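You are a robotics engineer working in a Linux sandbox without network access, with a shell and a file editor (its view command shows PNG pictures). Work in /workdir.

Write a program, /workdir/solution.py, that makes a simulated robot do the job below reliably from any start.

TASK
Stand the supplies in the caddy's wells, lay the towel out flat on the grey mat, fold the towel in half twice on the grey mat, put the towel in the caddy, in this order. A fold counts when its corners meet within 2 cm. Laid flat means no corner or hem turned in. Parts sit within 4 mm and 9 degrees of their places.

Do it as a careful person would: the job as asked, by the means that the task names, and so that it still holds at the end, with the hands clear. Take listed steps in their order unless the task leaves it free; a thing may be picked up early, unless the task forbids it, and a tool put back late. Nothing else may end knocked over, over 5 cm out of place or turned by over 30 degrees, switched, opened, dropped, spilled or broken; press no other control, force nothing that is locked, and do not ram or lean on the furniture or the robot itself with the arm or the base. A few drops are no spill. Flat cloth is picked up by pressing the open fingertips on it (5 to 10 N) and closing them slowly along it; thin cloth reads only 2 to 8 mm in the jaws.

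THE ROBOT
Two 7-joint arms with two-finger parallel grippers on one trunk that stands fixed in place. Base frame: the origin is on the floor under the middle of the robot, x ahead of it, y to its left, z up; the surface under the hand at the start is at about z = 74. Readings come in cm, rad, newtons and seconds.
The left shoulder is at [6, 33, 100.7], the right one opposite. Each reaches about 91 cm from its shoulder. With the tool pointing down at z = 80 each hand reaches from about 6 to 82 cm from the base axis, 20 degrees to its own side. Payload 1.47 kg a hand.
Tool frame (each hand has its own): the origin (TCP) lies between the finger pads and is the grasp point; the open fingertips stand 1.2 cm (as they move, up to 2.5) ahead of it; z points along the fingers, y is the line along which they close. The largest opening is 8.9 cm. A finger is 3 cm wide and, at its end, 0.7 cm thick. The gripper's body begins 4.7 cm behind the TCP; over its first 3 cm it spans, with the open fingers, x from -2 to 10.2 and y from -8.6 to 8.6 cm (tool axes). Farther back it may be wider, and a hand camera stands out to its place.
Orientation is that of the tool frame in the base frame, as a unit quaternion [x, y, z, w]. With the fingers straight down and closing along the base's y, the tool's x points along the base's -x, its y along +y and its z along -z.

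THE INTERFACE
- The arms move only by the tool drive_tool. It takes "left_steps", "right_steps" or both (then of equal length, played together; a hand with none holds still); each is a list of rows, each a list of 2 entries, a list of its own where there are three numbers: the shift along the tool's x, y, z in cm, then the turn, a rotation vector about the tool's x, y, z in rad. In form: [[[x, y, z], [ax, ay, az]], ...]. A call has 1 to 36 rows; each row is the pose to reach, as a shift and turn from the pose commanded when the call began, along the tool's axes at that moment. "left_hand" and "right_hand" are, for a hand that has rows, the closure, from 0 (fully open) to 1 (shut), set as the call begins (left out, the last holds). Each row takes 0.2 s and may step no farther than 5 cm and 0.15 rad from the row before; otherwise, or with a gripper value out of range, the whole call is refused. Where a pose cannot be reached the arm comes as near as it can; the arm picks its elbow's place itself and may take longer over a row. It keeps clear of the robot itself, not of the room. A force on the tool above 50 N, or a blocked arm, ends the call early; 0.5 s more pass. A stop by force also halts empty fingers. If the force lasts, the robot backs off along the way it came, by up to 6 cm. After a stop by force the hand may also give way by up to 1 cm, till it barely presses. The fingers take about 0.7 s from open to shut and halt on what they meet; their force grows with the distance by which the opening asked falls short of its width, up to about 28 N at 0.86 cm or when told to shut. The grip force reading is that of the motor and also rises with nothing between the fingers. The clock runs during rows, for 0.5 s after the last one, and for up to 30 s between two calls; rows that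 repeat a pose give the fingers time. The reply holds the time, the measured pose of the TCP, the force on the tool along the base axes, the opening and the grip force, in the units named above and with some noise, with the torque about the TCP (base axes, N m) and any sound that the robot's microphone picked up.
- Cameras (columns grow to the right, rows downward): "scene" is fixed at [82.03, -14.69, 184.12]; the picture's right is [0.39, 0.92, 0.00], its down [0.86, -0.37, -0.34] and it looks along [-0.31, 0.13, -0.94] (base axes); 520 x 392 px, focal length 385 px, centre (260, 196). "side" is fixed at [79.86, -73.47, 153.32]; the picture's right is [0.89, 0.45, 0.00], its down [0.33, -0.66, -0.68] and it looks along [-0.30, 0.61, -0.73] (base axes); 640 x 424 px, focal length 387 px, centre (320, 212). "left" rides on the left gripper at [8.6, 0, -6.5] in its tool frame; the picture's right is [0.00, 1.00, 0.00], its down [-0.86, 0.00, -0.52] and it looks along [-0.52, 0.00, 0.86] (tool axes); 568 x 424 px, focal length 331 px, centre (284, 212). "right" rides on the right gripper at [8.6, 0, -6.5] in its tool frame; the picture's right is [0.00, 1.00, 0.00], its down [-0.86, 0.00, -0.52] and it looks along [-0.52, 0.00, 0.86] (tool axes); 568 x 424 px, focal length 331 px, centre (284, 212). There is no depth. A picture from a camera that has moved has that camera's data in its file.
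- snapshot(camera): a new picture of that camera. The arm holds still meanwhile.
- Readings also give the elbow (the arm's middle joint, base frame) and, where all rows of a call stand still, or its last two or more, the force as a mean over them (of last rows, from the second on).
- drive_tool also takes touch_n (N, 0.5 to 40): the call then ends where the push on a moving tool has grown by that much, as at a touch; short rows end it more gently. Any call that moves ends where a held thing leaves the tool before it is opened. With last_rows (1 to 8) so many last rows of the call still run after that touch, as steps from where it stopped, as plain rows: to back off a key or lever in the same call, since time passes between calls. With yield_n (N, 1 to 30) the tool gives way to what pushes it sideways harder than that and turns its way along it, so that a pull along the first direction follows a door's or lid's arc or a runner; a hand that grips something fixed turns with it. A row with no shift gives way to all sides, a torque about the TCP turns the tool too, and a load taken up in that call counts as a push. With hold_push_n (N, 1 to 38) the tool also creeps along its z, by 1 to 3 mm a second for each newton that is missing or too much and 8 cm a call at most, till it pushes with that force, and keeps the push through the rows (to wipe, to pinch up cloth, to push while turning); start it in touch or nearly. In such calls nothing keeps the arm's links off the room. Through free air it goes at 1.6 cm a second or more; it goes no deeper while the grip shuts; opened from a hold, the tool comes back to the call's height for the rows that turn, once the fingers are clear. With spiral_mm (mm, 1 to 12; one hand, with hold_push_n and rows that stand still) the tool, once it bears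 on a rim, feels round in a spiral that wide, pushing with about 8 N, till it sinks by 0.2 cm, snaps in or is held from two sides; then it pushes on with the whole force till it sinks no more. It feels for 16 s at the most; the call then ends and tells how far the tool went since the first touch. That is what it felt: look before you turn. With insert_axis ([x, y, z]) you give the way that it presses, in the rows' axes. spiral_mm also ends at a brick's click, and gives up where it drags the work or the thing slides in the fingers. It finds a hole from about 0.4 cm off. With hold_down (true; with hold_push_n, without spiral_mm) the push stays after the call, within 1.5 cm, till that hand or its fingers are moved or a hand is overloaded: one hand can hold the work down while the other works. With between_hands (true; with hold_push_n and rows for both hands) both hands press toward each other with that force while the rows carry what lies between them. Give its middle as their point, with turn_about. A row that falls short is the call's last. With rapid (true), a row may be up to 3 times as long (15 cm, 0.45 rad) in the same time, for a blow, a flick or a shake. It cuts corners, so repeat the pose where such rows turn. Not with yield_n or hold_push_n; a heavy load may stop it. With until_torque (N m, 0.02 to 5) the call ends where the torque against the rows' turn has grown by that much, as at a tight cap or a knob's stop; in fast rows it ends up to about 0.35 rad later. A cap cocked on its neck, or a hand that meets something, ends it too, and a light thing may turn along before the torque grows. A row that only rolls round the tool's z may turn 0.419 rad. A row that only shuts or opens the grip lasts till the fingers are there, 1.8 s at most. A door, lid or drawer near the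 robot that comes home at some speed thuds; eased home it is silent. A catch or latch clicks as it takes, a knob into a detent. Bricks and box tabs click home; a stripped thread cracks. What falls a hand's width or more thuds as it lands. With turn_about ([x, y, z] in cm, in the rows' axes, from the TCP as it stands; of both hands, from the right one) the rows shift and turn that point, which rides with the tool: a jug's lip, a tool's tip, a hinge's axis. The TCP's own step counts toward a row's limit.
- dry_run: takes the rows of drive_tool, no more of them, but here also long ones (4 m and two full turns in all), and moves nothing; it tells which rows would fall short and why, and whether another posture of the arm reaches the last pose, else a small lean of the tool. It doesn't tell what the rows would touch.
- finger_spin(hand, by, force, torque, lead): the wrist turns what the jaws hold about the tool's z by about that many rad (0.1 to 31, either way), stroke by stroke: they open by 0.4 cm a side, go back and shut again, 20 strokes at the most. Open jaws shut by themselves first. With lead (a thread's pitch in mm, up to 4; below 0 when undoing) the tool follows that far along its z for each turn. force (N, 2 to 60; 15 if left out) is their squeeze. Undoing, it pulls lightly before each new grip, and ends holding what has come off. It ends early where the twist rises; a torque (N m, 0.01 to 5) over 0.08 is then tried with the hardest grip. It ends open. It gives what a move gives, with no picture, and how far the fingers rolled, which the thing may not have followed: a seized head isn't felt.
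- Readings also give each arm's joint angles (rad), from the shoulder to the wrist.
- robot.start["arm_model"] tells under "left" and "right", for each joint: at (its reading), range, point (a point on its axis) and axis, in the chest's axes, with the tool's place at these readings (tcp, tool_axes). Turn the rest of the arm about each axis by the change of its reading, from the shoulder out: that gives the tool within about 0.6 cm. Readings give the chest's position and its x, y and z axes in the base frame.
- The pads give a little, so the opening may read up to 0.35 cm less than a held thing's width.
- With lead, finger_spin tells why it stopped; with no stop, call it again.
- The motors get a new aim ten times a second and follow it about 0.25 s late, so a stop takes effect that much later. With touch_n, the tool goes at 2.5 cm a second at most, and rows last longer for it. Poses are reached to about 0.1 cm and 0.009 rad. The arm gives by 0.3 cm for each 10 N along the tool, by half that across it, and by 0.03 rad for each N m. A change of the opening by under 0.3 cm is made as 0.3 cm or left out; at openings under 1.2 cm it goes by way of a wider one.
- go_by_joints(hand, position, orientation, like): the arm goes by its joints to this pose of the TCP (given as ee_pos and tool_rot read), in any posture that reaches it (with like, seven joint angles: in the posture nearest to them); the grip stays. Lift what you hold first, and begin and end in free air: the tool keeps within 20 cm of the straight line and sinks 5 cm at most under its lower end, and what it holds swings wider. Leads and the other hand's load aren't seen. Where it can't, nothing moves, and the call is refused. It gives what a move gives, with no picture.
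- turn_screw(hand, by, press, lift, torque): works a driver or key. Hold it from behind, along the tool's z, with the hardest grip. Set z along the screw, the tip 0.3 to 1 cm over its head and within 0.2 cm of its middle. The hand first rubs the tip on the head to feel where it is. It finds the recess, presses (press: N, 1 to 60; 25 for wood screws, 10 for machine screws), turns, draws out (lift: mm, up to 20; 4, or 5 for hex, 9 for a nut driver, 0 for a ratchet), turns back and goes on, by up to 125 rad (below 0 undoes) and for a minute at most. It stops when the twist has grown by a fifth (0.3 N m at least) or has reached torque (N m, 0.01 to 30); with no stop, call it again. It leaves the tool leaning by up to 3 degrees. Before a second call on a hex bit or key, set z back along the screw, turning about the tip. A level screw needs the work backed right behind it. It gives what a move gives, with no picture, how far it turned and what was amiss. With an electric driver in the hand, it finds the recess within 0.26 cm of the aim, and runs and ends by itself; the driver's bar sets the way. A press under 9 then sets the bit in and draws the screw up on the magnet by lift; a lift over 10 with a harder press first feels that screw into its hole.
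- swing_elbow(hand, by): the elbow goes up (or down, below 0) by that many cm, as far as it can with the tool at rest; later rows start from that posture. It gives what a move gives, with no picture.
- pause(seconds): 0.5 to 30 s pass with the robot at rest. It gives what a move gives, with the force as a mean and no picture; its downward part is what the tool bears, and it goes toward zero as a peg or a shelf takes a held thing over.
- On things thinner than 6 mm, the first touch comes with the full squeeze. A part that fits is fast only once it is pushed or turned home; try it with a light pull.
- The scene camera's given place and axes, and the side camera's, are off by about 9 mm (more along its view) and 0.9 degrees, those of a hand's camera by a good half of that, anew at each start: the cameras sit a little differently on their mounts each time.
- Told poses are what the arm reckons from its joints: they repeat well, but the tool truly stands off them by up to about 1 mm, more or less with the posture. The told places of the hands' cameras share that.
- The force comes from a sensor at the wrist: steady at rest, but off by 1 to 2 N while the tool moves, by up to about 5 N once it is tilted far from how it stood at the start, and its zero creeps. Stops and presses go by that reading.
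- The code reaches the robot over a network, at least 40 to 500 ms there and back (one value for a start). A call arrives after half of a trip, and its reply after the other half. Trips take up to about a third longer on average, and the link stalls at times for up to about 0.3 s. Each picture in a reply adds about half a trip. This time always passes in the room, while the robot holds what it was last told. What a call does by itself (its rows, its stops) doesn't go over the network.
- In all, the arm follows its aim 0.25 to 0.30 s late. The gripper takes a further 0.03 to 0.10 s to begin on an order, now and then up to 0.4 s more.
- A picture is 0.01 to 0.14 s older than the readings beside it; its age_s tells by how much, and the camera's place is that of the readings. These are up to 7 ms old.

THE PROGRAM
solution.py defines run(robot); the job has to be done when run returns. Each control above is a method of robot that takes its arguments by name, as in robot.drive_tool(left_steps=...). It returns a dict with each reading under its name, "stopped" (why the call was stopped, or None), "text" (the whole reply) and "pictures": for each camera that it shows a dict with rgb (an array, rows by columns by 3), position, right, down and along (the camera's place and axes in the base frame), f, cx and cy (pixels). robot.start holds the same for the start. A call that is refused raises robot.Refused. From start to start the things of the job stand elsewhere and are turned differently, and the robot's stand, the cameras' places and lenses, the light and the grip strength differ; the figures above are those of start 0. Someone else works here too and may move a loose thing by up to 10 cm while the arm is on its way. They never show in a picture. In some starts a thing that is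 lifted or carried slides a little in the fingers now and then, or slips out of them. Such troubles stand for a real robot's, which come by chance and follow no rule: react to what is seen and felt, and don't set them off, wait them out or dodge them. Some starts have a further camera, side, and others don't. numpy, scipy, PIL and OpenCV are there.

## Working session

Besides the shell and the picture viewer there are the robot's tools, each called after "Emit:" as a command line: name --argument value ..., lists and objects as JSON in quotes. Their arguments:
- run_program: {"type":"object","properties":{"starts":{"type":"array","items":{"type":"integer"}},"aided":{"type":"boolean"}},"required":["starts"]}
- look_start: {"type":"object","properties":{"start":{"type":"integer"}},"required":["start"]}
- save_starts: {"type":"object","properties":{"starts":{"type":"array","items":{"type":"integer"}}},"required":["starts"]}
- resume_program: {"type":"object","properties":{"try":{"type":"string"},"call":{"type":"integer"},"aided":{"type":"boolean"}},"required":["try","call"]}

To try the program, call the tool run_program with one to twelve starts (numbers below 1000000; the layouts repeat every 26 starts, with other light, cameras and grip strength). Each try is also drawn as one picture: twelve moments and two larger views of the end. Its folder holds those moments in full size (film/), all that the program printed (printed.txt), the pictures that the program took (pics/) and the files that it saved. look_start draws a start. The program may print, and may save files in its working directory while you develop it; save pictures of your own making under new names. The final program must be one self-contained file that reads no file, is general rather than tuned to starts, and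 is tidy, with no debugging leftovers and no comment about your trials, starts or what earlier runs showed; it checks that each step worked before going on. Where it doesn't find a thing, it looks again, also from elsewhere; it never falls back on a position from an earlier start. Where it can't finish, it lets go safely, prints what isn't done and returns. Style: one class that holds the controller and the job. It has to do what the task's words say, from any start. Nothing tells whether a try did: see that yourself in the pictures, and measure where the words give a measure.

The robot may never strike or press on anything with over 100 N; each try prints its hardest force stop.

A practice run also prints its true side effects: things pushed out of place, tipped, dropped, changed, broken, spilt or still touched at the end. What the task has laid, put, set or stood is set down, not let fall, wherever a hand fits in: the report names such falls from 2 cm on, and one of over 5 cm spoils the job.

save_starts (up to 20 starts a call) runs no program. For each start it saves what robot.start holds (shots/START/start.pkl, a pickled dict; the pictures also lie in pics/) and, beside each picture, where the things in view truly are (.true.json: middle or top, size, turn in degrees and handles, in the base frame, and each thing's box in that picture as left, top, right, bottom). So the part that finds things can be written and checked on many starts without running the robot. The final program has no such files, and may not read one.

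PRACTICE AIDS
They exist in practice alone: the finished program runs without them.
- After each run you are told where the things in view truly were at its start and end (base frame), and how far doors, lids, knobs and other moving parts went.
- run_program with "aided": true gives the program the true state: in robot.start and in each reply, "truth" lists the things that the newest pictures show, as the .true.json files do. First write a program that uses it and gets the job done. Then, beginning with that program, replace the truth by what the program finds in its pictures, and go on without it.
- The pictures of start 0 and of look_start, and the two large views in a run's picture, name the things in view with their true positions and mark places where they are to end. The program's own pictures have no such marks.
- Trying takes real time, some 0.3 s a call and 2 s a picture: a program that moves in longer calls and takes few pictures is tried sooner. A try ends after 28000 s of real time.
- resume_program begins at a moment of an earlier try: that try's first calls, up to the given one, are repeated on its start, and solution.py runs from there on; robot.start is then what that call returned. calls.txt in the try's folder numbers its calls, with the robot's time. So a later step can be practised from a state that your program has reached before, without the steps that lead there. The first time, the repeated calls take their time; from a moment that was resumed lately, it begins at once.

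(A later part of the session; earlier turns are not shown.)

View /workdir/v/a.png

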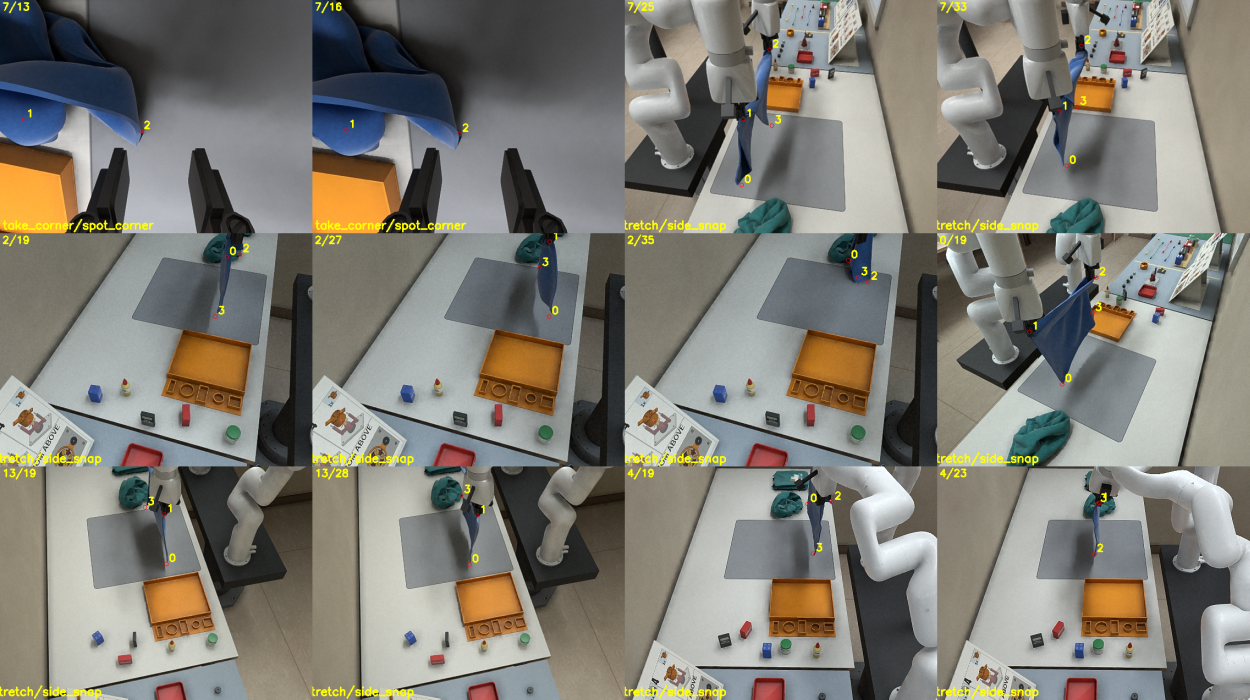

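```bash
cd /workdir && ls && ls src dev && cat mk.sh && cat src/a_head.py src/b_move.py
```

```text
__pycache__
dev
mk.sh
pics
runs
sh2.py
shots
show.py
solution.py
src
start0
tools.py
v
dev:
base0.py
base1.py
base2.py
base3.py
base4.py
base5.py
cal.py
cal2.py
cal3.py
faces.py
ftip.py
ftip2.py
hooks.py
off.py
run_list.py
run_spread.py
run_sup.py
stats.py
sup0.py
sup_stats.py
t1.py
t10.py
t2.py
t3.py
t4.py
t5.py
t6.py
t7.py
t8.py
t9.py

src:
a_head.py
b_move.py
c_see.py
d_supplies.py
e_spread.py
cat src/*.py > solution.py; [ -n "$1" ] && cat dev/hooks.py dev/$1.py >> solution.py; python3 -m py_compile solution.py && wc -l solution.py
"""Stands the supplies in the caddy's wells, then spreads, folds and stows the towel.

Lengths are in cm, and heights count from the table top. A hand's pose is the vector
[x, y, z, yaw, lean x, lean y] of its shut fingertips; a thing's pose is the place of its
middle and its rotation matrix.
"""
from types import SimpleNamespace as Record

import cv2
import numpy as np
from scipy.spatial.transform import Rotation

TABLE = np.array([0, 0, 74.0])
TIP = 2.45          # the shut fingertips stand this far ahead of the TCP
WIDE = 8.9          # largest opening
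HANDS = ("left", "right")
SHOULDER = {"left": np.array([6, 33, 26.7]), "right": np.array([6, -33, 26.7])}
DOWN = np.diag([-1.0, 1.0, -1.0])
UP = np.array([0, 0, 1.0, 0, 0, 0])
SPAN = 63.0         # the wrist stays this near to the shoulder
CARRY = 10.2        # a carried thing clears the tallest supply


def norm(v):
    return np.linalg.norm(v, axis=-1)


def unit(v):
    return v / norm(v)[..., None]


def heading(a):
    return np.stack([np.cos(a), np.sin(a)], -1)


def angle(v):
    return np.arctan2(v[1], v[0])


def across(v):
    return np.array([-v[1], v[0]])


def wrap(a, period=2 * np.pi):
    return (a + period / 2) % period - period / 2


def ramp(x, low, high):
    return np.clip((x - low) / (high - low), 0, 1)


def turn(vector):
    return Rotation.from_rotvec(vector).as_matrix()


def spin(yaw):
    return turn(np.multiply.outer(yaw, [0, 0, 1.0]))


def attitude(yaw, lean=(0, 0)):
    """The tool's axes for a yaw and a lean, which points where the fingers point."""
    return turn([lean[1], -lean[0], 0]) @ spin(yaw) @ DOWN


def spot(xy, z, yaw, lean=(0, 0)):
    return np.r_[xy[:2], z, yaw, lean]


def box(xs, ys, zs):
    return np.array([[x, y, z] for x in xs for y in ys for z in zs], float)


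def barrel(*rings):
    around = heading(np.arange(20) * np.pi / 10)
    return np.array([[*(r * u), z] for r, z in rings for u in around])


def shape(middle, parts, **more):
    """A thing as convex parts (colour, weight, points), about a middle at that height.

    A part with a negative weight lacks the colour; such marks tell the top from the foot.
    """
    parts = [(colour, weight, points - [0, 0, middle]) for colour, weight, points in parts]
    hull = np.vstack([points for _, _, points in parts])
    return Record(parts=parts, hull=hull, middle=middle, radius=norm(hull).max(), **more)


# Hue from and to (degrees), and the saturations between which a pixel begins to count.
COLOURS = {
    "red": (-30, 15, 0.2, 0.4), "orange": (17, 41, 0.27, 0.47), "yellow": (39, 66, 0.2, 0.36),
    "green": (115, 160, 0.16, 0.28), "blue": (205, 260, 0.24, 0.4),
}

# In the order of placing: the flat ones need room beside their wells, the oiler is tallest.
# well: its place along the caddy; sides: equal ways to stand in it; grip: the fingertips' height.
SUPPLIES = {
    "spares case": shape(2.3, [
        ("red", 1, box((-2.42, 2.42), (-1.08, 1.08), (0, 4.55))),
        *[("red", -0.1, box((-0.35, 0.35), (y,), (3.1, 4.0))) for y in (-1.1, 1.1)],
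    ], size=(5.0, 2.2, 4.6), well=0, sides=2, grip=2.2),
    "cell tester": shape(3.2, [
        ("slate", 1, box((-1.93, 1.93), (-0.63, 0.63), (0, 6.3))),
        *[("slate", -0.1, box((-1.45, 1.45), (y,), (4.25, 5.6))) for y in (-0.65, 0.65)],
    ], size=(4.0, 1.3, 6.4), well=10, sides=2, grip=3.0),
    "receiver battery": shape(2.8, [
        ("blue", 1, box((-1.44, 1.44), (-1.44, 1.44), (0.1, 5.55))),
        *[("blue", -0.1, barrel((0.45, 5.6)) + [x, x, 0]) for x in (-0.7, 0.7)],
    ], size=(3.0, 3.0, 5.6), well=-10, sides=4, grip=2.7),
    "grease pot": shape(2.35, [
        ("green", 1, barrel((1.9, 3.85), (1.9, 4.65))),
        ("green", -0.4, barrel((1.85, 0), (1.85, 3.8))),
    ], size=(3.9, 3.9, 4.7), well=5, sides=12, grip=2.6),
    "shaft oiler": shape(2.8, [
        ("yellow", 0.5, barrel((1.29, 4.5), (1.29, 5.0), (0.7, 5.6))),
        ("yellow", 0.3, barrel((1.25, 0), (1.25, 1.5))),
        ("red", 0.5, barrel((0.64, 5.8), (0.64, 6.7), (0.19, 8.15))),
    ], size=(2.6, 2.6, 8.2), well=-5, sides=12, grip=2.7),
}
CADDY = shape(0, [("orange", 0.7, box((-12.5, 12.5), (-13.75, 6.85), (0, 3))),
                  ("orange", 0.7, box((-12.5, 12.5), (6.85, 13.75), (0, 0.4)))])
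CADDY_FLOOR = 0.4
RIM = 1.8                       # the wells' depth
WELLS_Y, BIN_Y = 10.5, -3.4     # the row of wells and the middle of the bin, across the caddy
MAT = shape(0, [("grey", 1, box((-24.5, 24.5), (-22, 22), (0,)))])
FINGERS = shape(0, [("dark", 0.7, np.array(
    [[1.55, 4.75, -1.12], [-1.45, 4.75, -1.12], [-1.45, 5.17, -1.12], [-1.45, 5.17, 0.4],
     [1.55, 4.45, -0.93], [1.55, 4.45, 0.9], [-1.45, 4.45, -0.93]]) * [1, side, 1]) for side in (-1, 1)])

# The ways in which a fit may vary a pose: rows of a shift and a turn.
ON_TABLE = np.eye(6)[[0, 1, 5]]
ANY_WAY = np.eye(6)
RESTS = turn(np.pi / 2 * np.array([[0, 0, 0], [1, 0, 0], [0, 1, 0], [2, 0, 0]]))
COMPASS = heading(np.arange(40) * np.pi / 20 + 0.01).T


class Job:
    def __init__(self, robot):
        self.robot = robot
        self.now = dict(robot.start)
        self.random = np.random.default_rng(0)
        self.mounts = {}
        self.caddy = self.mat = None
        self.main = self.other = self.side = self.bed = None
        self.drift = np.zeros(2)
        self.places = {}
        self.parked = set()

    # ---------------------------------------------------------------- moving

    def tcp(self, hand):
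        return self.now[hand + "_ee_pos"] - TABLE

    def axes(self, hand):
        return Rotation.from_quat(self.now[hand + "_tool_rot"]).as_matrix()

    def opening(self, hand):
        return self.now[hand + "_opening"]

    @staticmethod
    def bearing(hand, xy):
        return angle(xy[:2] - SHOULDER[hand][:2])

    @staticmethod
    def nearer(xy):
        return "left" if xy[1] > 0 else "right"

    def easy(self, hand, xy, yaw, period=2 * np.pi):
        """The equivalent yaw that twists the wrist least."""
        middle = self.bearing(hand, xy) + np.pi
        return middle + wrap(yaw - middle, period)

    def pose(self, hand):
        axes = self.axes(hand)
        lean = heading(angle(axes[:, 2])) * np.arccos(np.clip(-axes[2, 2], -1, 1))
        yaw = angle((axes.T @ attitude(0, lean))[:, 0])
        twist = self.now[hand + "_joint angles"][6] * (1 if hand == "left" else -1)
        near = self.bearing(hand, self.tcp(hand)) + np.pi + twist
        return np.r_[self.tcp(hand) + TIP * axes[:, 2], near + wrap(yaw - near), lean]

    @staticmethod
    def span(hand, tip, leans):
        """How far the wrist is from the shoulder at these leans, with a margin for leaning."""
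        size = np.maximum(norm(leans), 1e-6)[..., None]
        along = np.concatenate([leans * np.sin(size) / size, -np.cos(size)], -1)
        flange = tip - (24.7 + TIP) * along - SHOULDER[hand]
        axial = (flange * along).sum(-1)
        return np.hypot(axial, norm(flange - axial[..., None] * along) - 7.6) + 2 * size[..., 0]

    def reach(self, hand, pose, toward=None):
        """The pose, leaning as much further as the arm needs to get there."""
        toward = heading(self.bearing(hand, pose)) if toward is None else toward
        leans = pose[4:] + np.outer(np.linspace(0, 1.5, 151), toward)
        return np.r_[pose[:4], leans[np.argmin(np.maximum(self.span(hand, pose[:3], leans), SPAN))]]

    def drive(self, steps, opening=None, **options):
        for hand, rows in steps.items():
            options[hand + "_steps"] = rows
            if opening is not None:
                options[hand + "_hand"] = float(np.clip(1 - opening / WIDE, 0, 1))
        self.now.update(self.robot.drive_tool(**options))
        return not self.now["stopped"]

    def move(self, ways, step=4.5, settle=0, **options):
        """Leads hands through their poses together; tells whether they all got there."""
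        start, rows = np.array([self.pose(hand) for hand in ways]), []
        for goal in map(np.array, zip(*ways.values())):
            shares = np.linspace(0, 1, int(norm(goal - start).max() / 2) + 5)[1:]
            line = np.array([start] + [[self.reach(*pair) for pair in zip(ways, start + (goal - start) * share)]
                                       for share in shares])
            change = np.diff(line, axis=0)
            swing = norm(change[..., 3:]) + 0.4 * abs(change[..., 3]) * norm(line[1:, :, 4:]).clip(0, 1)
            effort = np.r_[0, np.cumsum(np.maximum(norm(change[..., :3]) / step, swing / 0.135).max(1) + 1e-6)]
            times = np.linspace(0, effort[-1], int(np.ceil(effort[-1])) + 1)[1:]
            columns = [np.interp(times, effort, column) for column in line.reshape(len(line), -1).T]
            rows += list(np.stack(columns, 1).reshape(len(times), -1, 6))
            start = line[-1]
        rows += rows[-1:] * settle
        for first in range(0, len(rows), 36):
            part, steps = np.array(rows[first:first + 36]), {}
            for hand, poses in zip(ways, part.swapaxes(0, 1)):
                tcp, back = self.tcp(hand), self.axes(hand).T
                turns = [attitude(pose[3], pose[4:]) for pose in poses]
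                steps[hand] = [[(back @ (pose[:3] - TIP * axes[:, 2] - tcp)).tolist(),
                                Rotation.from_matrix(back @ axes).as_rotvec().tolist()]
                               for pose, axes in zip(poses, turns)]
            finished = self.drive(steps, **options)
            miss = np.array([self.pose(hand) for hand in ways]) - part[-1]
            if not finished or norm(miss[:, :3]).max() > 1.5 or abs(wrap(miss[:, 3:])).max() > 0.15:
                return False
        return True

    def go(self, hand, *poses, **options):
        return self.move({hand: poses}, **options)

    def hold(self, hands, rows, opening=None, **options):
        return self.drive({hand: [[[0, 0, 0], [0, 0, 0]]] * rows for hand in hands}, opening, **options)

    def rise(self, hand, height, **options):
        pose = self.pose(hand)
        return pose[2] > height - 0.5 or self.go(hand, pose + UP * (height - pose[2]), **options)

    def go_by_joints(self, hand, pose):
        """Takes the hand through free air to a pose, with the arm in its natural posture."""
        side, bearing = (1 if hand == "left" else -1), self.bearing(hand, pose)
        axes = attitude(pose[3], pose[4:])
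        like = [-side * bearing, -0.3, 0, 2.0, 0, 1.2, side * (pose[3] - bearing - np.pi)]
        try:
            self.now.update(self.robot.go_by_joints(
                hand=hand, position=(pose[:3] - TIP * axes[:, 2] + TABLE).tolist(),
                orientation=Rotation.from_matrix(axes).as_quat().tolist(), like=[float(q) for q in like]))
        except self.robot.Refused:
            return False
        return norm(self.pose(hand)[:3] - pose[:3]) < 1.5

    def park(self, hand):
        """Takes a hand out of the way; the right one keeps off the wall at the table's end."""
        if hand not in self.parked:
            y = -38 if self.caddy is None else np.clip(self.caddy.place[1] - 83, -57, -38)
            xy = np.array([25, 57 if hand == "left" else y])
            pose = spot(xy, 36, self.bearing(hand, xy) + np.pi)
            self.rise(hand, 30)
            if not self.go_by_joints(hand, pose):
                self.go(hand, pose)
            self.parked.add(hand)

    def use(self, hand):
        """Gives the table to this hand alone."""
        self.park("left" if hand == "right" else "right")
        self.parked.discard(hand)

    def travel(self, hand, pose, height=12.0, **options):
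        """Goes up, over and down to a pose."""
        here = self.pose(hand)
        over = pose + UP * max(height - pose[2], 0)
        way = [here + UP * (over[2] - here[2])] if here[2] < over[2] else []
        if self.go(hand, *way, over, pose, settle=2, **options):
            return True
        if self.now["stopped"]:
            return False
        self.rise(hand, 22)
        return (self.go_by_joints(hand, self.reach(hand, pose + UP * max(22 - pose[2], 0)))
                and self.go(hand, pose, settle=2, **options))

    def look(self, hand, xy, distance, twist=0.0, lean=0.0):
        """A picture of a place on the table from that far, the hand being open and empty."""
        bearing = self.bearing(hand, xy)
        for size in np.arange(lean, 1.3, 0.05):
            axes = attitude(bearing + np.pi + twist, heading(bearing) * size)
            tip = np.r_[xy[:2], 0] - axes @ (distance * np.array([-0.41, 0, 0.91]) + [8.6, 0, -6.5 - TIP])
            tip[2] = max(tip[2], 0.5 * distance)
            if self.span(hand, tip, heading(bearing) * size) < SPAN:
                break
        self.parked.discard(hand)
        self.travel(hand, np.r_[tip, bearing + np.pi + twist, heading(bearing) * size], opening=WIDE)
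        return self.picture(hand)
```

```bash
cd /workdir && cat src/e_spread.py
```

```text
    # ---------------------------------------------------------------- handling cloth

    def find_mat(self):
        """Finds the mat, and plans the towel's place on it within the reach of both hands."""
        self.mat = self.search(MAT, 0.15)
        if self.mat is None:
            raise RuntimeError("the grey mat was not found")
        self.main = self.nearer(self.mat.place)
        self.other = "left" if self.main == "right" else "right"
        self.side = 1 if self.other == "left" else -1
        self.mat.axes = spin(wrap(angle(self.mat.turn[:, 0]), np.pi / 2))[:2, :2] * [1, self.side]
        beds = np.linspace([0, 0], [-8.5, 0], 18).tolist() + [[-8.5, 0.7], [-8.5, 1.4]]
        strain = [norm(self.on_mat(x + 15, y + 19) - SHOULDER[self.other][:2]) for x, y in beds]
        self.bed = np.array(beds[np.argmin(np.maximum(strain, 78))])

    def way(self, x, y):
        """A direction on the mat: x away from the robot, y toward the farther hand's side."""
        return self.mat.axes @ [x, y]

    def on_mat(self, x, y):
        return self.mat.place[:2] + self.way(x, y)

    def outline(self, pic, limit=22):
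        """The towel's outline on the table, and which of its points are real edges.

        Blue that lies more than limit past the caddy's middle is not the towel's.
        """
        mask = (self.likeness(pic, "blue") > 0.5).astype(np.uint8)
        uv = np.argwhere(mask)
        mask[tuple(uv.T)] = (self.ground(pic, uv[:, ::-1], 0) - self.caddy.place[:2]) @ self.caddy.turn[:2, 1] < limit
        mask = cv2.morphologyEx(mask, cv2.MORPH_CLOSE, np.ones((5, 5), np.uint8))
        uv = max(cv2.findContours(mask, cv2.RETR_EXTERNAL, cv2.CHAIN_APPROX_NONE)[0],
                 key=cv2.contourArea, default=np.zeros((1, 1, 2), int))[:, 0]
        blind = cv2.dilate(pic.hidden.astype(np.uint8), np.ones((5, 5), np.uint8), borderValue=1)
        points = self.ground(pic, uv, 0.3)
        return Record(points=points, real=blind[uv[:, 1], uv[:, 0]] == 0,
                      area=cv2.contourArea(points.astype(np.float32)))

    def survey(self, first, size=50):
        """The towel's whole outline, looked for at that place first."""
        for xy in (first, self.on_mat(0, 0), self.in_caddy(28, -5), self.in_caddy(0, 0), self.on_mat(25, -20 * self.side)):
            for distance in (size, size + 7, size + 14):
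                hand = self.main if norm(xy[:2] - self.mat.place[:2]) < 30 else self.nearer(xy)
                self.use(hand)
                seen = self.outline(self.look(hand, xy, distance, -self.bearing(hand, xy), 0.4))
                if seen.area < 40:
                    break
                if seen.real.all() or distance > size + 10:
                    return seen.points
                xy = (seen.points.min(0) + seen.points.max(0)) / 2
        raise RuntimeError("the towel was not found")

    def spot_corner(self, hand, corner, outward, radius=4.0):
        """The corner near that place that juts out that way, as the hand's camera sees it now."""
        seen = self.outline(self.picture(hand))
        near = seen.points[seen.real & (norm(seen.points - corner) < radius)]
        tip = near[np.argmax(near @ outward)] if len(near) else None
        return tip if tip is not None and norm(tip - corner) < radius - 0.3 else None

    def pinch_pose(self, hand, middle, inward, opening, tilt):
        """The pose in which open fingertips touch down across a hem; it leans along the hem if it must."""
        yaw = self.easy(hand, middle, angle(inward) + np.pi / 2, np.pi)
        along = across(inward) * np.sign(across(inward) @ heading(self.bearing(hand, middle)))
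        pose = self.reach(hand, spot(middle, 2, yaw, inward * tilt), along)
        if norm(pose[4:]) > 0.8:
            pose = self.reach(hand, spot(middle, 2, yaw, inward * tilt))
        dip = abs(attitude(yaw, pose[4:])[2])
        return spot(middle + along * min(1.05, 2.8 * dip[0]), 0.3 + 1.5 * dip[0] + (opening / 2 + 0.7) * dip[1],
                    yaw, pose[4:])

    @staticmethod
    def above(pose, height):
        """The pose drawn back along the fingers to that much higher."""
        fingers = attitude(0, pose[4:])[:, 2]
        return pose + np.r_[fingers / min(fingers[2], -0.7) * height * [1, 1, 0], 0, 0, 0] + UP * height

    def has_cloth(self, *hands):
        return all(0.14 < self.opening(hand) < 3.5 for hand in hands)

    def pinch(self, hand, pose, opening, push=7):
        """Presses the open fingertips on the cloth, shuts them and lifts them a little."""
        self.go(hand, *[self.above(pose, height) for height in (2.5, 1, 0.5)], opening=opening, touch_n=8)
        self.hold([hand], 5, hold_push_n=push)
        self.hold([hand], 2, 0, hold_push_n=push)
        self.go(hand, self.above(pose, 2), step=2)
        return self.has_cloth(hand)

    def take_corner(self, hand, corner, inward, along=(0, 0), inset=1.0, opening=4.0):
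        """Pinches a corner after a close look: across the tip, or across a hem that runs along."""
        outward, offset = -unit(inward + along), 1.6 * np.array(along)
        self.parked.discard(hand)
        for more in (0, 0.6, 1.2):
            aim = self.pinch_pose(hand, corner + offset + inward * (inset + more), inward, opening + more, 0.1)
            self.travel(hand, self.above(aim, 7), 0 if more else 9, opening=opening + more)
            corner = self.spot_corner(hand, corner, outward)
            if corner is None:
                return False
            aim = self.pinch_pose(hand, corner + offset + inward * (inset + more), inward, opening + more, 0.1)
            if self.pinch(hand, aim, opening + more):
                return True
        return False

    def take_tip(self, hand, points, tip):
        """Pinches a tip of the outline; a hand that has to lean shuts across its lean."""
        inward = unit(points[norm(points - tip) < 6].mean(0) - tip)
        if norm(self.reach(hand, spot(tip, 2, 0))[4:]) < 0.05:
            return self.take_corner(hand, tip, inward)
        hems = sorted((heading(angle(inward) + half) for half in (np.pi / 4, -np.pi / 4)),
                      key=lambda hem: abs(hem @ heading(self.bearing(hand, tip))))
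        return self.take_corner(hand, tip, *hems)

    def take_edge(self, ends, **style):
        """Pinches both ends of a hem, given the other hand's end first, with the towel beyond it."""
        along = unit(ends[1] - ends[0])
        inward = across(along) * self.side
        return (self.take_corner(self.other, ends[0], inward, along, **style)
                and self.take_corner(self.main, ends[1], inward, -along, **style))

    def carry(self, ways, step=3.5):
        """Moves hands that hold the towel; tells whether they still do."""
        return self.move(ways, step) and self.has_cloth(*ways)

    def carry_both(self, *pairs, step=3.5):
        return self.carry(dict(zip((self.other, self.main), zip(*pairs))), step)

    def release(self, *hands, opening=3.0):
        self.hold(hands, 2, opening)
        self.move({hand: [self.above(self.pose(hand), 3), self.pose(hand) + UP * 10] for hand in hands}, step=3)

    def drop_towel(self):
        """Lets down on the mat whatever the hands hold of the towel."""
        for hand in (self.other, self.main):
            if hand not in self.parked and self.now[hand + "_grip_force"] > 5:
                pose = self.pose(hand)
                if self.has_cloth(hand) and pose[2] > 5:
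                    goal = self.on_mat(-12, 12 if hand == self.other else -12)
                    self.go(hand, spot(goal, pose[2], pose[3]), spot(goal, 4, pose[3]), step=3.5)
                self.release(hand)

    def stretch(self, pair, most):
        """Draws the hands apart, with poses pair(width), until the cloth pulls; gives that width."""
        slack = None
        for width in np.arange(min(self.gap(), most - 2), most, 1.2):
            self.move(dict(zip((self.other, self.main), zip(pair(width)))), step=2, settle=1)
            line = unit(self.tcp("right") - self.tcp("left"))
            pull = np.subtract(self.now["left_ft_force"], self.now["right_ft_force"]) @ line / 2
            slack = min(pull, 0.8) if slack is None else slack
            if pull > slack + 1.2:
                break
        return width

    def gap(self):
        return norm(self.pose("left")[:3] - self.pose("right")[:3])

    # ---------------------------------------------------------------- spreading the towel

    def find_diagonal(self, points):
        """Hangs the towel from a corner and lays it down long; takes it by its two ends."""
        main, middle = self.main, points.mean(0)
        handy = unit(self.mat.place[:2] - middle) * min(norm(self.mat.place[:2] - middle) / 50, 0.5)
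        beyond = np.maximum(norm(points - SHOULDER[main][:2]) - 76, 0) + 20 * self.is_by_caddy(points)
        corner = points[np.argmax(norm(points - middle) - beyond
                                  + (points - middle) @ (handy + self.random.normal(0, 0.1, 2)))]
        self.use(main)
        if not self.take_tip(main, points, corner):
            return False
        first, along, pose = self.on_mat(-17, 13), self.way(0.707, -0.707), self.pose(main)
        yaw = self.easy(main, first, angle(along) + np.pi / 2, np.pi)
        way = [spot(pose, 12, pose[3]), spot((pose[:2] + self.on_mat(12, 0)) / 2, 36, pose[3]),
               *[spot(first + along * run, height, yaw) for run, height in ((44, 54), (46, 49), (22, 24), (3, 4), (1, 2))]]
        if not self.carry({main: way}):
            return False
        self.release(main)
        points = self.survey(first + along * 24, 58)
        tip = points[np.argmax(norm(points - first))]
        end = points[np.argmax(norm(points - tip))]
        return (norm(tip - end) > 42 and self.take_tip(main, points, tip)
                and self.take_tip(self.other, points, end))

    def is_by_caddy(self, points):
        return (abs((points - self.caddy.place[:2]) @ self.caddy.turn[:2, :2]) < [14.5, 15]).all(1)

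    def find_long_hem(self):
        """Lays the towel, held by its diagonal, as two triangles; the main hand takes the far tip."""
        main, first = self.main, self.on_mat(-17, 13)
        along, out = self.way(0.707, -0.707), self.way(0.707, 0.707)
        yaws, width = [self.pose(hand)[3] for hand in (self.other, main)], self.gap() - 2

        def pair(width, off=21, height=30):
            return [spot(first + out * off + along * run, height, yaw) for run, yaw in zip((0, width), yaws)]

        if not self.carry_both(pair(width, 2, 14), pair(width)):
            return False
        width = self.stretch(pair, 50.1) - 1
        if not self.carry_both(*[pair(width, *leg) for leg in ((21, 25), (11, 13), (-1, 3), (-3, 1.5))], step=3):
            return False
        self.release(main)
        seen, held = self.outline(self.look(main, first + along * 25 + out * 12, 44, lean=0.4)), self.pose(self.other)[:2]
        tip = seen.points[np.argmax(seen.points @ (out + 0.6 * along) - 99 * ((seen.points - held) @ out < 10))]
        return 34 < norm(tip - held) < 44 and self.take_tip(main, seen.points, tip)

    def lay(self, toward):
        """Hangs the towel from the long hem that the hands hold, and lays it across the mat."""
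        hands, (x, y) = (self.other, self.main), self.bed + self.drift * toward
        starts, width = [self.pose(hand) for hand in hands], self.gap() - 3
        square = angle(self.way(1, 0)) + np.pi / 2
        yaws = [pose[3] + wrap(square - pose[3], np.pi) * toward for pose in starts]

        def pair(width, ahead=3 if toward else -9, height=36):
            return [spot(self.on_mat(x + ahead, y + 18.3 - run), height, yaw) for run, yaw in zip((0, width), yaws)]

        if toward:
            lift = [[spot(pose, 12, pose[3]) for pose in starts]]
        else:
            steep = self.on_mat(x - 8, y - 8)
            high = np.sqrt(max((width + 1) ** 2 - norm(steep - starts[0][:2]) ** 2, 100))
            lift = [[starts[0], spot(starts[1], 8, yaws[1])], [starts[0], spot(steep, high + 2, yaws[1])],
                    [starts[0] + UP * 18, spot(steep, high + 20, yaws[1])]]
        if not self.carry_both(*lift, pair(width)):
            return False
        width = self.stretch(pair, 40.6) - 0.7
        legs = (((16, 33), (16, 28), (3, 15), (-9, 3), (-12.3, 1.2)) if toward else
                ((-16, 33), (-16, 28), (-3, 15), (10, 4)))
        if not self.carry_both(*[pair(width, *leg) for leg in legs], step=3):
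            return False
        if toward:
            self.hold(hands, 2, 3.5)
            back = np.r_[self.way(-5, 0), 0, 0, 0, 0]
            lows = [spot(pose, 0.9 + 1.5 * np.sin(norm(pose[4:])), pose[3], pose[4:]) for pose in map(self.pose, hands)]
            self.move({hand: [low, low + back, low + back + UP * 10] for hand, low in zip(hands, lows)}, step=2)
        else:
            self.release(*hands)
        return True

    def measure(self, points):
        """An outline as four corners (near ones first, the other hand's first) and its faults."""
        local = (points - self.mat.place[:2]) @ self.mat.axes
        order = [np.argmax(local @ way) for way in ((-1, 1), (-1, -1), (1, -1), (1, 1))]
        corners, bows, fills = points[order], [], []
        contour = points.astype(np.float32)
        for k, corner in enumerate(corners):
            along = unit(corners[k - 3] - corner + 1e-6)
            marks = corner + np.linspace(0.1, 0.9, 17)[:, None] * (corners[k - 3] - corner)
            bows.append(max(abs(cv2.pointPolygonTest(contour, mark.tolist(), True)) for mark in marks))
            ring = points[abs(norm(points - corner) - 3) < 0.3] - corner
            fills.append(np.ptp(wrap(np.arctan2(ring[:, 1], ring[:, 0]) - angle(along))) if len(ring) else np.pi)
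        return Record(corners=corners, sides=norm(np.roll(corners, -1, 0) - corners), bows=np.array(bows),
                      angles=np.degrees(fills), area=cv2.contourArea(contour), local=local[order])

    def is_flat(self, shape):
        return (shape.area > 1130 and (abs(shape.sides - [40, 30, 40, 30]) < 1.6).all()
                and shape.bows.max() < 1.3 and shape.angles.max() < 115)

    def is_in_bed(self, shape):
        return ((abs(shape.local) < [24.5, 22]).all()
                and norm(shape.corners[3] - SHOULDER[self.other][:2]) < max(84, self.bed_reach() + 1))

    def bed_reach(self):
        return norm(self.on_mat(*self.bed + [15, 20]) - SHOULDER[self.other][:2])

    def has_near_hem(self, shape):
        ends = shape.corners[:2]
        return (36 < shape.sides[0] < 42 and shape.bows[0] < 3 and shape.area > 700
                and shape.local[:2, 0].min() > -25.3 and not self.is_by_caddy(ends).any()
                and norm(ends[0] - SHOULDER[self.other][:2]) < 84)

    def spread(self, points):
        """Works on the towel until it lies flat in its place; gives its shape."""
        relaid = 0
        for _ in range(24):
            shape = self.measure(points)
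            if self.is_flat(shape) and self.is_in_bed(shape):
                return shape
            if relaid and shape.area > 1080:
                self.drift += 0.8 * (self.bed - shape.local.mean(0))
            if self.has_near_hem(shape) and relaid < 4:
                relaid += 1
                done = self.take_edge(shape.corners[:2]) and self.lay(True)
            else:
                relaid = 0
                done = self.find_diagonal(points) and self.find_long_hem() and self.lay(False)
            if not done:
                self.drop_towel()
            points = self.survey(self.on_mat(*self.bed))
        raise RuntimeError("the towel does not lie flat on the mat")
```

```bash
cd /workdir && cat src/c_see.py
```

```text
    # ---------------------------------------------------------------- seeing

    def develop(self, shot, position, axes):
        """A picture, balanced on its bright neutral pixels, with its camera's pose."""
        rgb = cv2.GaussianBlur(shot["rgb"].astype(np.float32) / 255, (0, 0), 0.8)
        some = rgb[::4, ::4].reshape(-1, 3)
        some = some[np.ptp(some, axis=1) <= np.maximum(0.25 * some.max(1), 0.02)]
        white = np.median(some[some.sum(1) >= np.percentile(some.sum(1), 60)], 0)
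        lens = np.array([[shot["f"], 0, shot["cx"]], [0, shot["f"], shot["cy"]], [0, 0, 1]])
        return Record(rgb=rgb / white, position=position, lens=lens @ axes.T, likeness={},
                      hidden=np.zeros(rgb.shape[:2], bool))

    def picture(self, camera):
        shot = self.robot.snapshot(camera=camera)["pictures"][camera]
        if camera not in HANDS:
            axes = np.column_stack([shot["right"], shot["down"], shot["along"]])
            return self.develop(shot, shot["position"] - TABLE, axes)
        return self.hand_picture(camera, shot, self.tcp(camera), self.axes(camera), self.opening(camera))

    def hand_picture(self, hand, shot, tcp, axes, opening):
        offset, camera = self.mounts[hand]
        pic = self.develop(shot, tcp + axes @ offset, axes @ camera)
        tips = box((-1.5, 1.5), (-0.48 * opening, 0.48 * opening), (TIP - 1.25 * (opening / WIDE) ** 2,))
        tips = self.pixels(pic, tcp + tips @ axes.T - pic.position)
        top, left, right = int(tips[2:, 1].min()), int(tips[0, 0]), int(tips[1, 0])
        pic.hidden[top:, :left] = pic.hidden[top:, right:] = True
        return pic

    @staticmethod
    def pixels(pic, rays):
        uvw = rays @ pic.lens.T
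        return (uvw[..., :2] / np.maximum(uvw[..., 2:], 1e-3)).astype(np.float32)

    @staticmethod
    def ground(pic, uv, z):
        """Where the rays of these pixels meet the height z."""
        rays = np.c_[uv, np.ones(len(uv))] @ np.linalg.inv(pic.lens).T
        return (pic.position + rays * ((pic.position[2] - z) / np.maximum(-rays[:, 2], 1e-3))[:, None])[:, :2]

    @staticmethod
    def likeness(pic, colour):
        """How much each pixel has that colour, from 0 to 1; not a number behind the fingers."""
        if colour not in pic.likeness:
            hue, saturation, value = cv2.split(cv2.cvtColor(pic.rgb.astype(np.float32), cv2.COLOR_RGB2HSV))
            if colour == "dark":
                like = ramp(value, 0.72, 0.25) * ramp(saturation * value, 0.2, 0.12)
            elif colour == "slate":
                coolness = (pic.rgb[..., 2] - pic.rgb[..., 0]) / (value + 0.05)
                like = ramp(value, 0.75, 0.4) * ramp(saturation * value, 0.2, 0.12) * ramp(coolness, -0.2, 0)
            elif colour == "grey":
                like = ramp(pic.rgb[..., 0], 1.05, 0.6) * ramp(saturation, 0.3, 0.2)
            else:
                first, last, pale, full = COLOURS[colour]
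                off = abs(wrap(hue - (first + last) / 2, 360)) - (last - first) / 2
                like = ramp(off, 3, -3) * ramp(saturation, pale, full)
            pic.likeness[colour] = np.where(pic.hidden, np.nan, like).astype(np.float32)
        return pic.likeness[colour]

    def match(self, thing, pics, places, turns, margin, strict=False):
        """Scores poses by the step in colour across the outlines that they would have.

        Strictly scored, the corner of some larger thing of that colour counts for nothing.
        """
        steps = (np.arange(3 + int(thing.radius)) + 0.5)[:, None] / (3 + int(thing.radius))
        score, views = 0, 0
        for pic in pics:
            for colour, weight, points in thing.parts:
                rays = places[:, None] + points @ turns.swapaxes(1, 2) - pic.position
                depth = np.maximum(-rays[..., 2:], 0.1)
                plan = rays[..., :2] / depth
                ring = np.take_along_axis(plan, (plan @ COMPASS).argmax(1)[..., None], 1)
                sides = np.roll(ring, -1, 1) - ring
                length = norm(sides)
                pose, k = np.nonzero(length)
                out = sides[pose, k, ::-1] * [1, -1] / length[pose, k, None]
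                out *= np.maximum(margin / depth.mean(1), 0.004)[pose]
                on = ring[pose, k, None] + sides[pose, k, None] * steps
                inner, outer = (self.sample(pic, colour, on + s * out[:, None]) for s in (-1, 1))
                share = length[pose, k] / length.sum(1)[pose]
                step = inner - outer * (2 if strict and weight > 0 and thing.radius < 10 else 1)
                score += weight * np.bincount(pose, share * np.nan_to_num(step).mean(1), len(places))
                views += np.bincount(pose, share * np.isfinite(step).mean(1), len(places)) / len(thing.parts)
        return score / (np.maximum(views, (1 + len(pics)) / 2) if strict else len(pics))

    def sample(self, pic, colour, plan):
        uv = self.pixels(pic, np.insert(plan, 2, -1, -1))
        flat = np.resize(uv, (uv.size // 2000 + 1, 1000, 2))
        values = cv2.remap(self.likeness(pic, colour), flat, None, cv2.INTER_LINEAR, borderValue=np.nan)
        return values.ravel()[:uv.size // 2].reshape(uv.shape[:-1])

    def fit(self, thing, pics, places, turns, spread, free=ON_TABLE, anchor=0.0):
        """The best pose near the given ones, by random trials that narrow step by step.

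        An anchor keeps the first pose in whatever respect the pictures tell nothing.
        """
        places, turns = np.reshape(places, (-1, 3)), np.reshape(turns, (-1, 3, 3))
        first, facing = places[0], turns[0, :, 0]
        best = np.argsort(-self.match(thing, pics, places, turns, spread, True))[:64]
        places, turns = places[best], turns[best]
        for size in np.geomspace(spread, 0.015, 6 * len(free)):
            count = len(places)
            change = self.random.normal(0, size, (count, max(16, 80 * len(free) // count), len(free))) @ free
            change[:, 0] = 0
            tries = change.shape[1]
            change = change.reshape(-1, 6)
            places = places.repeat(tries, 0) + change[:, :3]
            turns = turn(change[:, 3:] / thing.radius) @ turns.repeat(tries, 0)
            strayed = abs(places - first).sum(1) + 0.5 * thing.radius * norm(turns[..., 0] - facing)
            score = (self.match(thing, pics, places, turns, max(size, 0.12)) - anchor * strayed).reshape(count, tries)
            best = (np.arange(count) * tries + score.argmax(1))[np.argsort(-score.max(1))[:(count + 1) // 2]]
            places, turns = places[best], turns[best]
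        score = self.match(thing, pics, places[:1], turns[:1], 0.35, True)[0]
        return Record(place=places[0], turn=turns[0], score=score)

    def locate(self, thing, pics, near, radius, rest=np.eye(3), floor=lambda xy: 0):
        """Fits a thing, resting that way, to the patches of its colour within a circle."""
        colour, _, points = thing.parts[0]
        heights = (points - (thing.hull @ rest[2]).min() * rest[2]) @ rest[2]
        found = [near[:2]]
        for pic in pics:
            uv = np.argwhere(self.likeness(pic, colour) > 0.4)[:, ::-1]
            xy = self.ground(pic, uv, self.random.uniform(heights.min(), heights.max(), len(uv)))
            found.append(xy[norm(xy - near[:2]) < radius])
        xy = self.random.choice(np.vstack(found), 3000)
        turns = spin(self.random.uniform(0, 2 * np.pi, len(xy))) @ rest
        xy = xy - (turns @ points.mean(0))[:, :2]
        places = np.c_[xy, np.zeros(len(xy)) + floor(xy) - (thing.hull @ rest[2]).min()]
        return self.fit(thing, pics, places, turns, 0.2 * thing.radius)

    def set_mount(self, hand, shots):
        """Corrects the place of a hand's camera by where its open fingertips show."""
        shot, axes = self.robot.start["pictures"][hand], self.robot.start[hand + "_tool_rot"]
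        axes = Rotation.from_quat(axes).as_matrix().T
        offset = axes @ (shot["position"] - np.array(self.robot.start[hand + "_ee_pos"]))
        camera = axes @ np.column_stack([shot["right"], shot["down"], shot["along"]])
        pics = [self.develop(shot, DOWN @ offset, DOWN @ camera) for shot in shots]
        free = np.vstack([np.eye(6)[:3], np.r_[0, 0, 0, 0.2 * unit(DOWN @ offset)]])
        found = self.fit(FINGERS, pics, self.random.normal(0, 0.5, (500, 3)), [np.eye(3)] * 500, 0.4, free)
        back = DOWN @ found.turn.T
        self.mounts[hand] = back @ (DOWN @ offset - found.place), back @ DOWN @ camera
        return found.score
```

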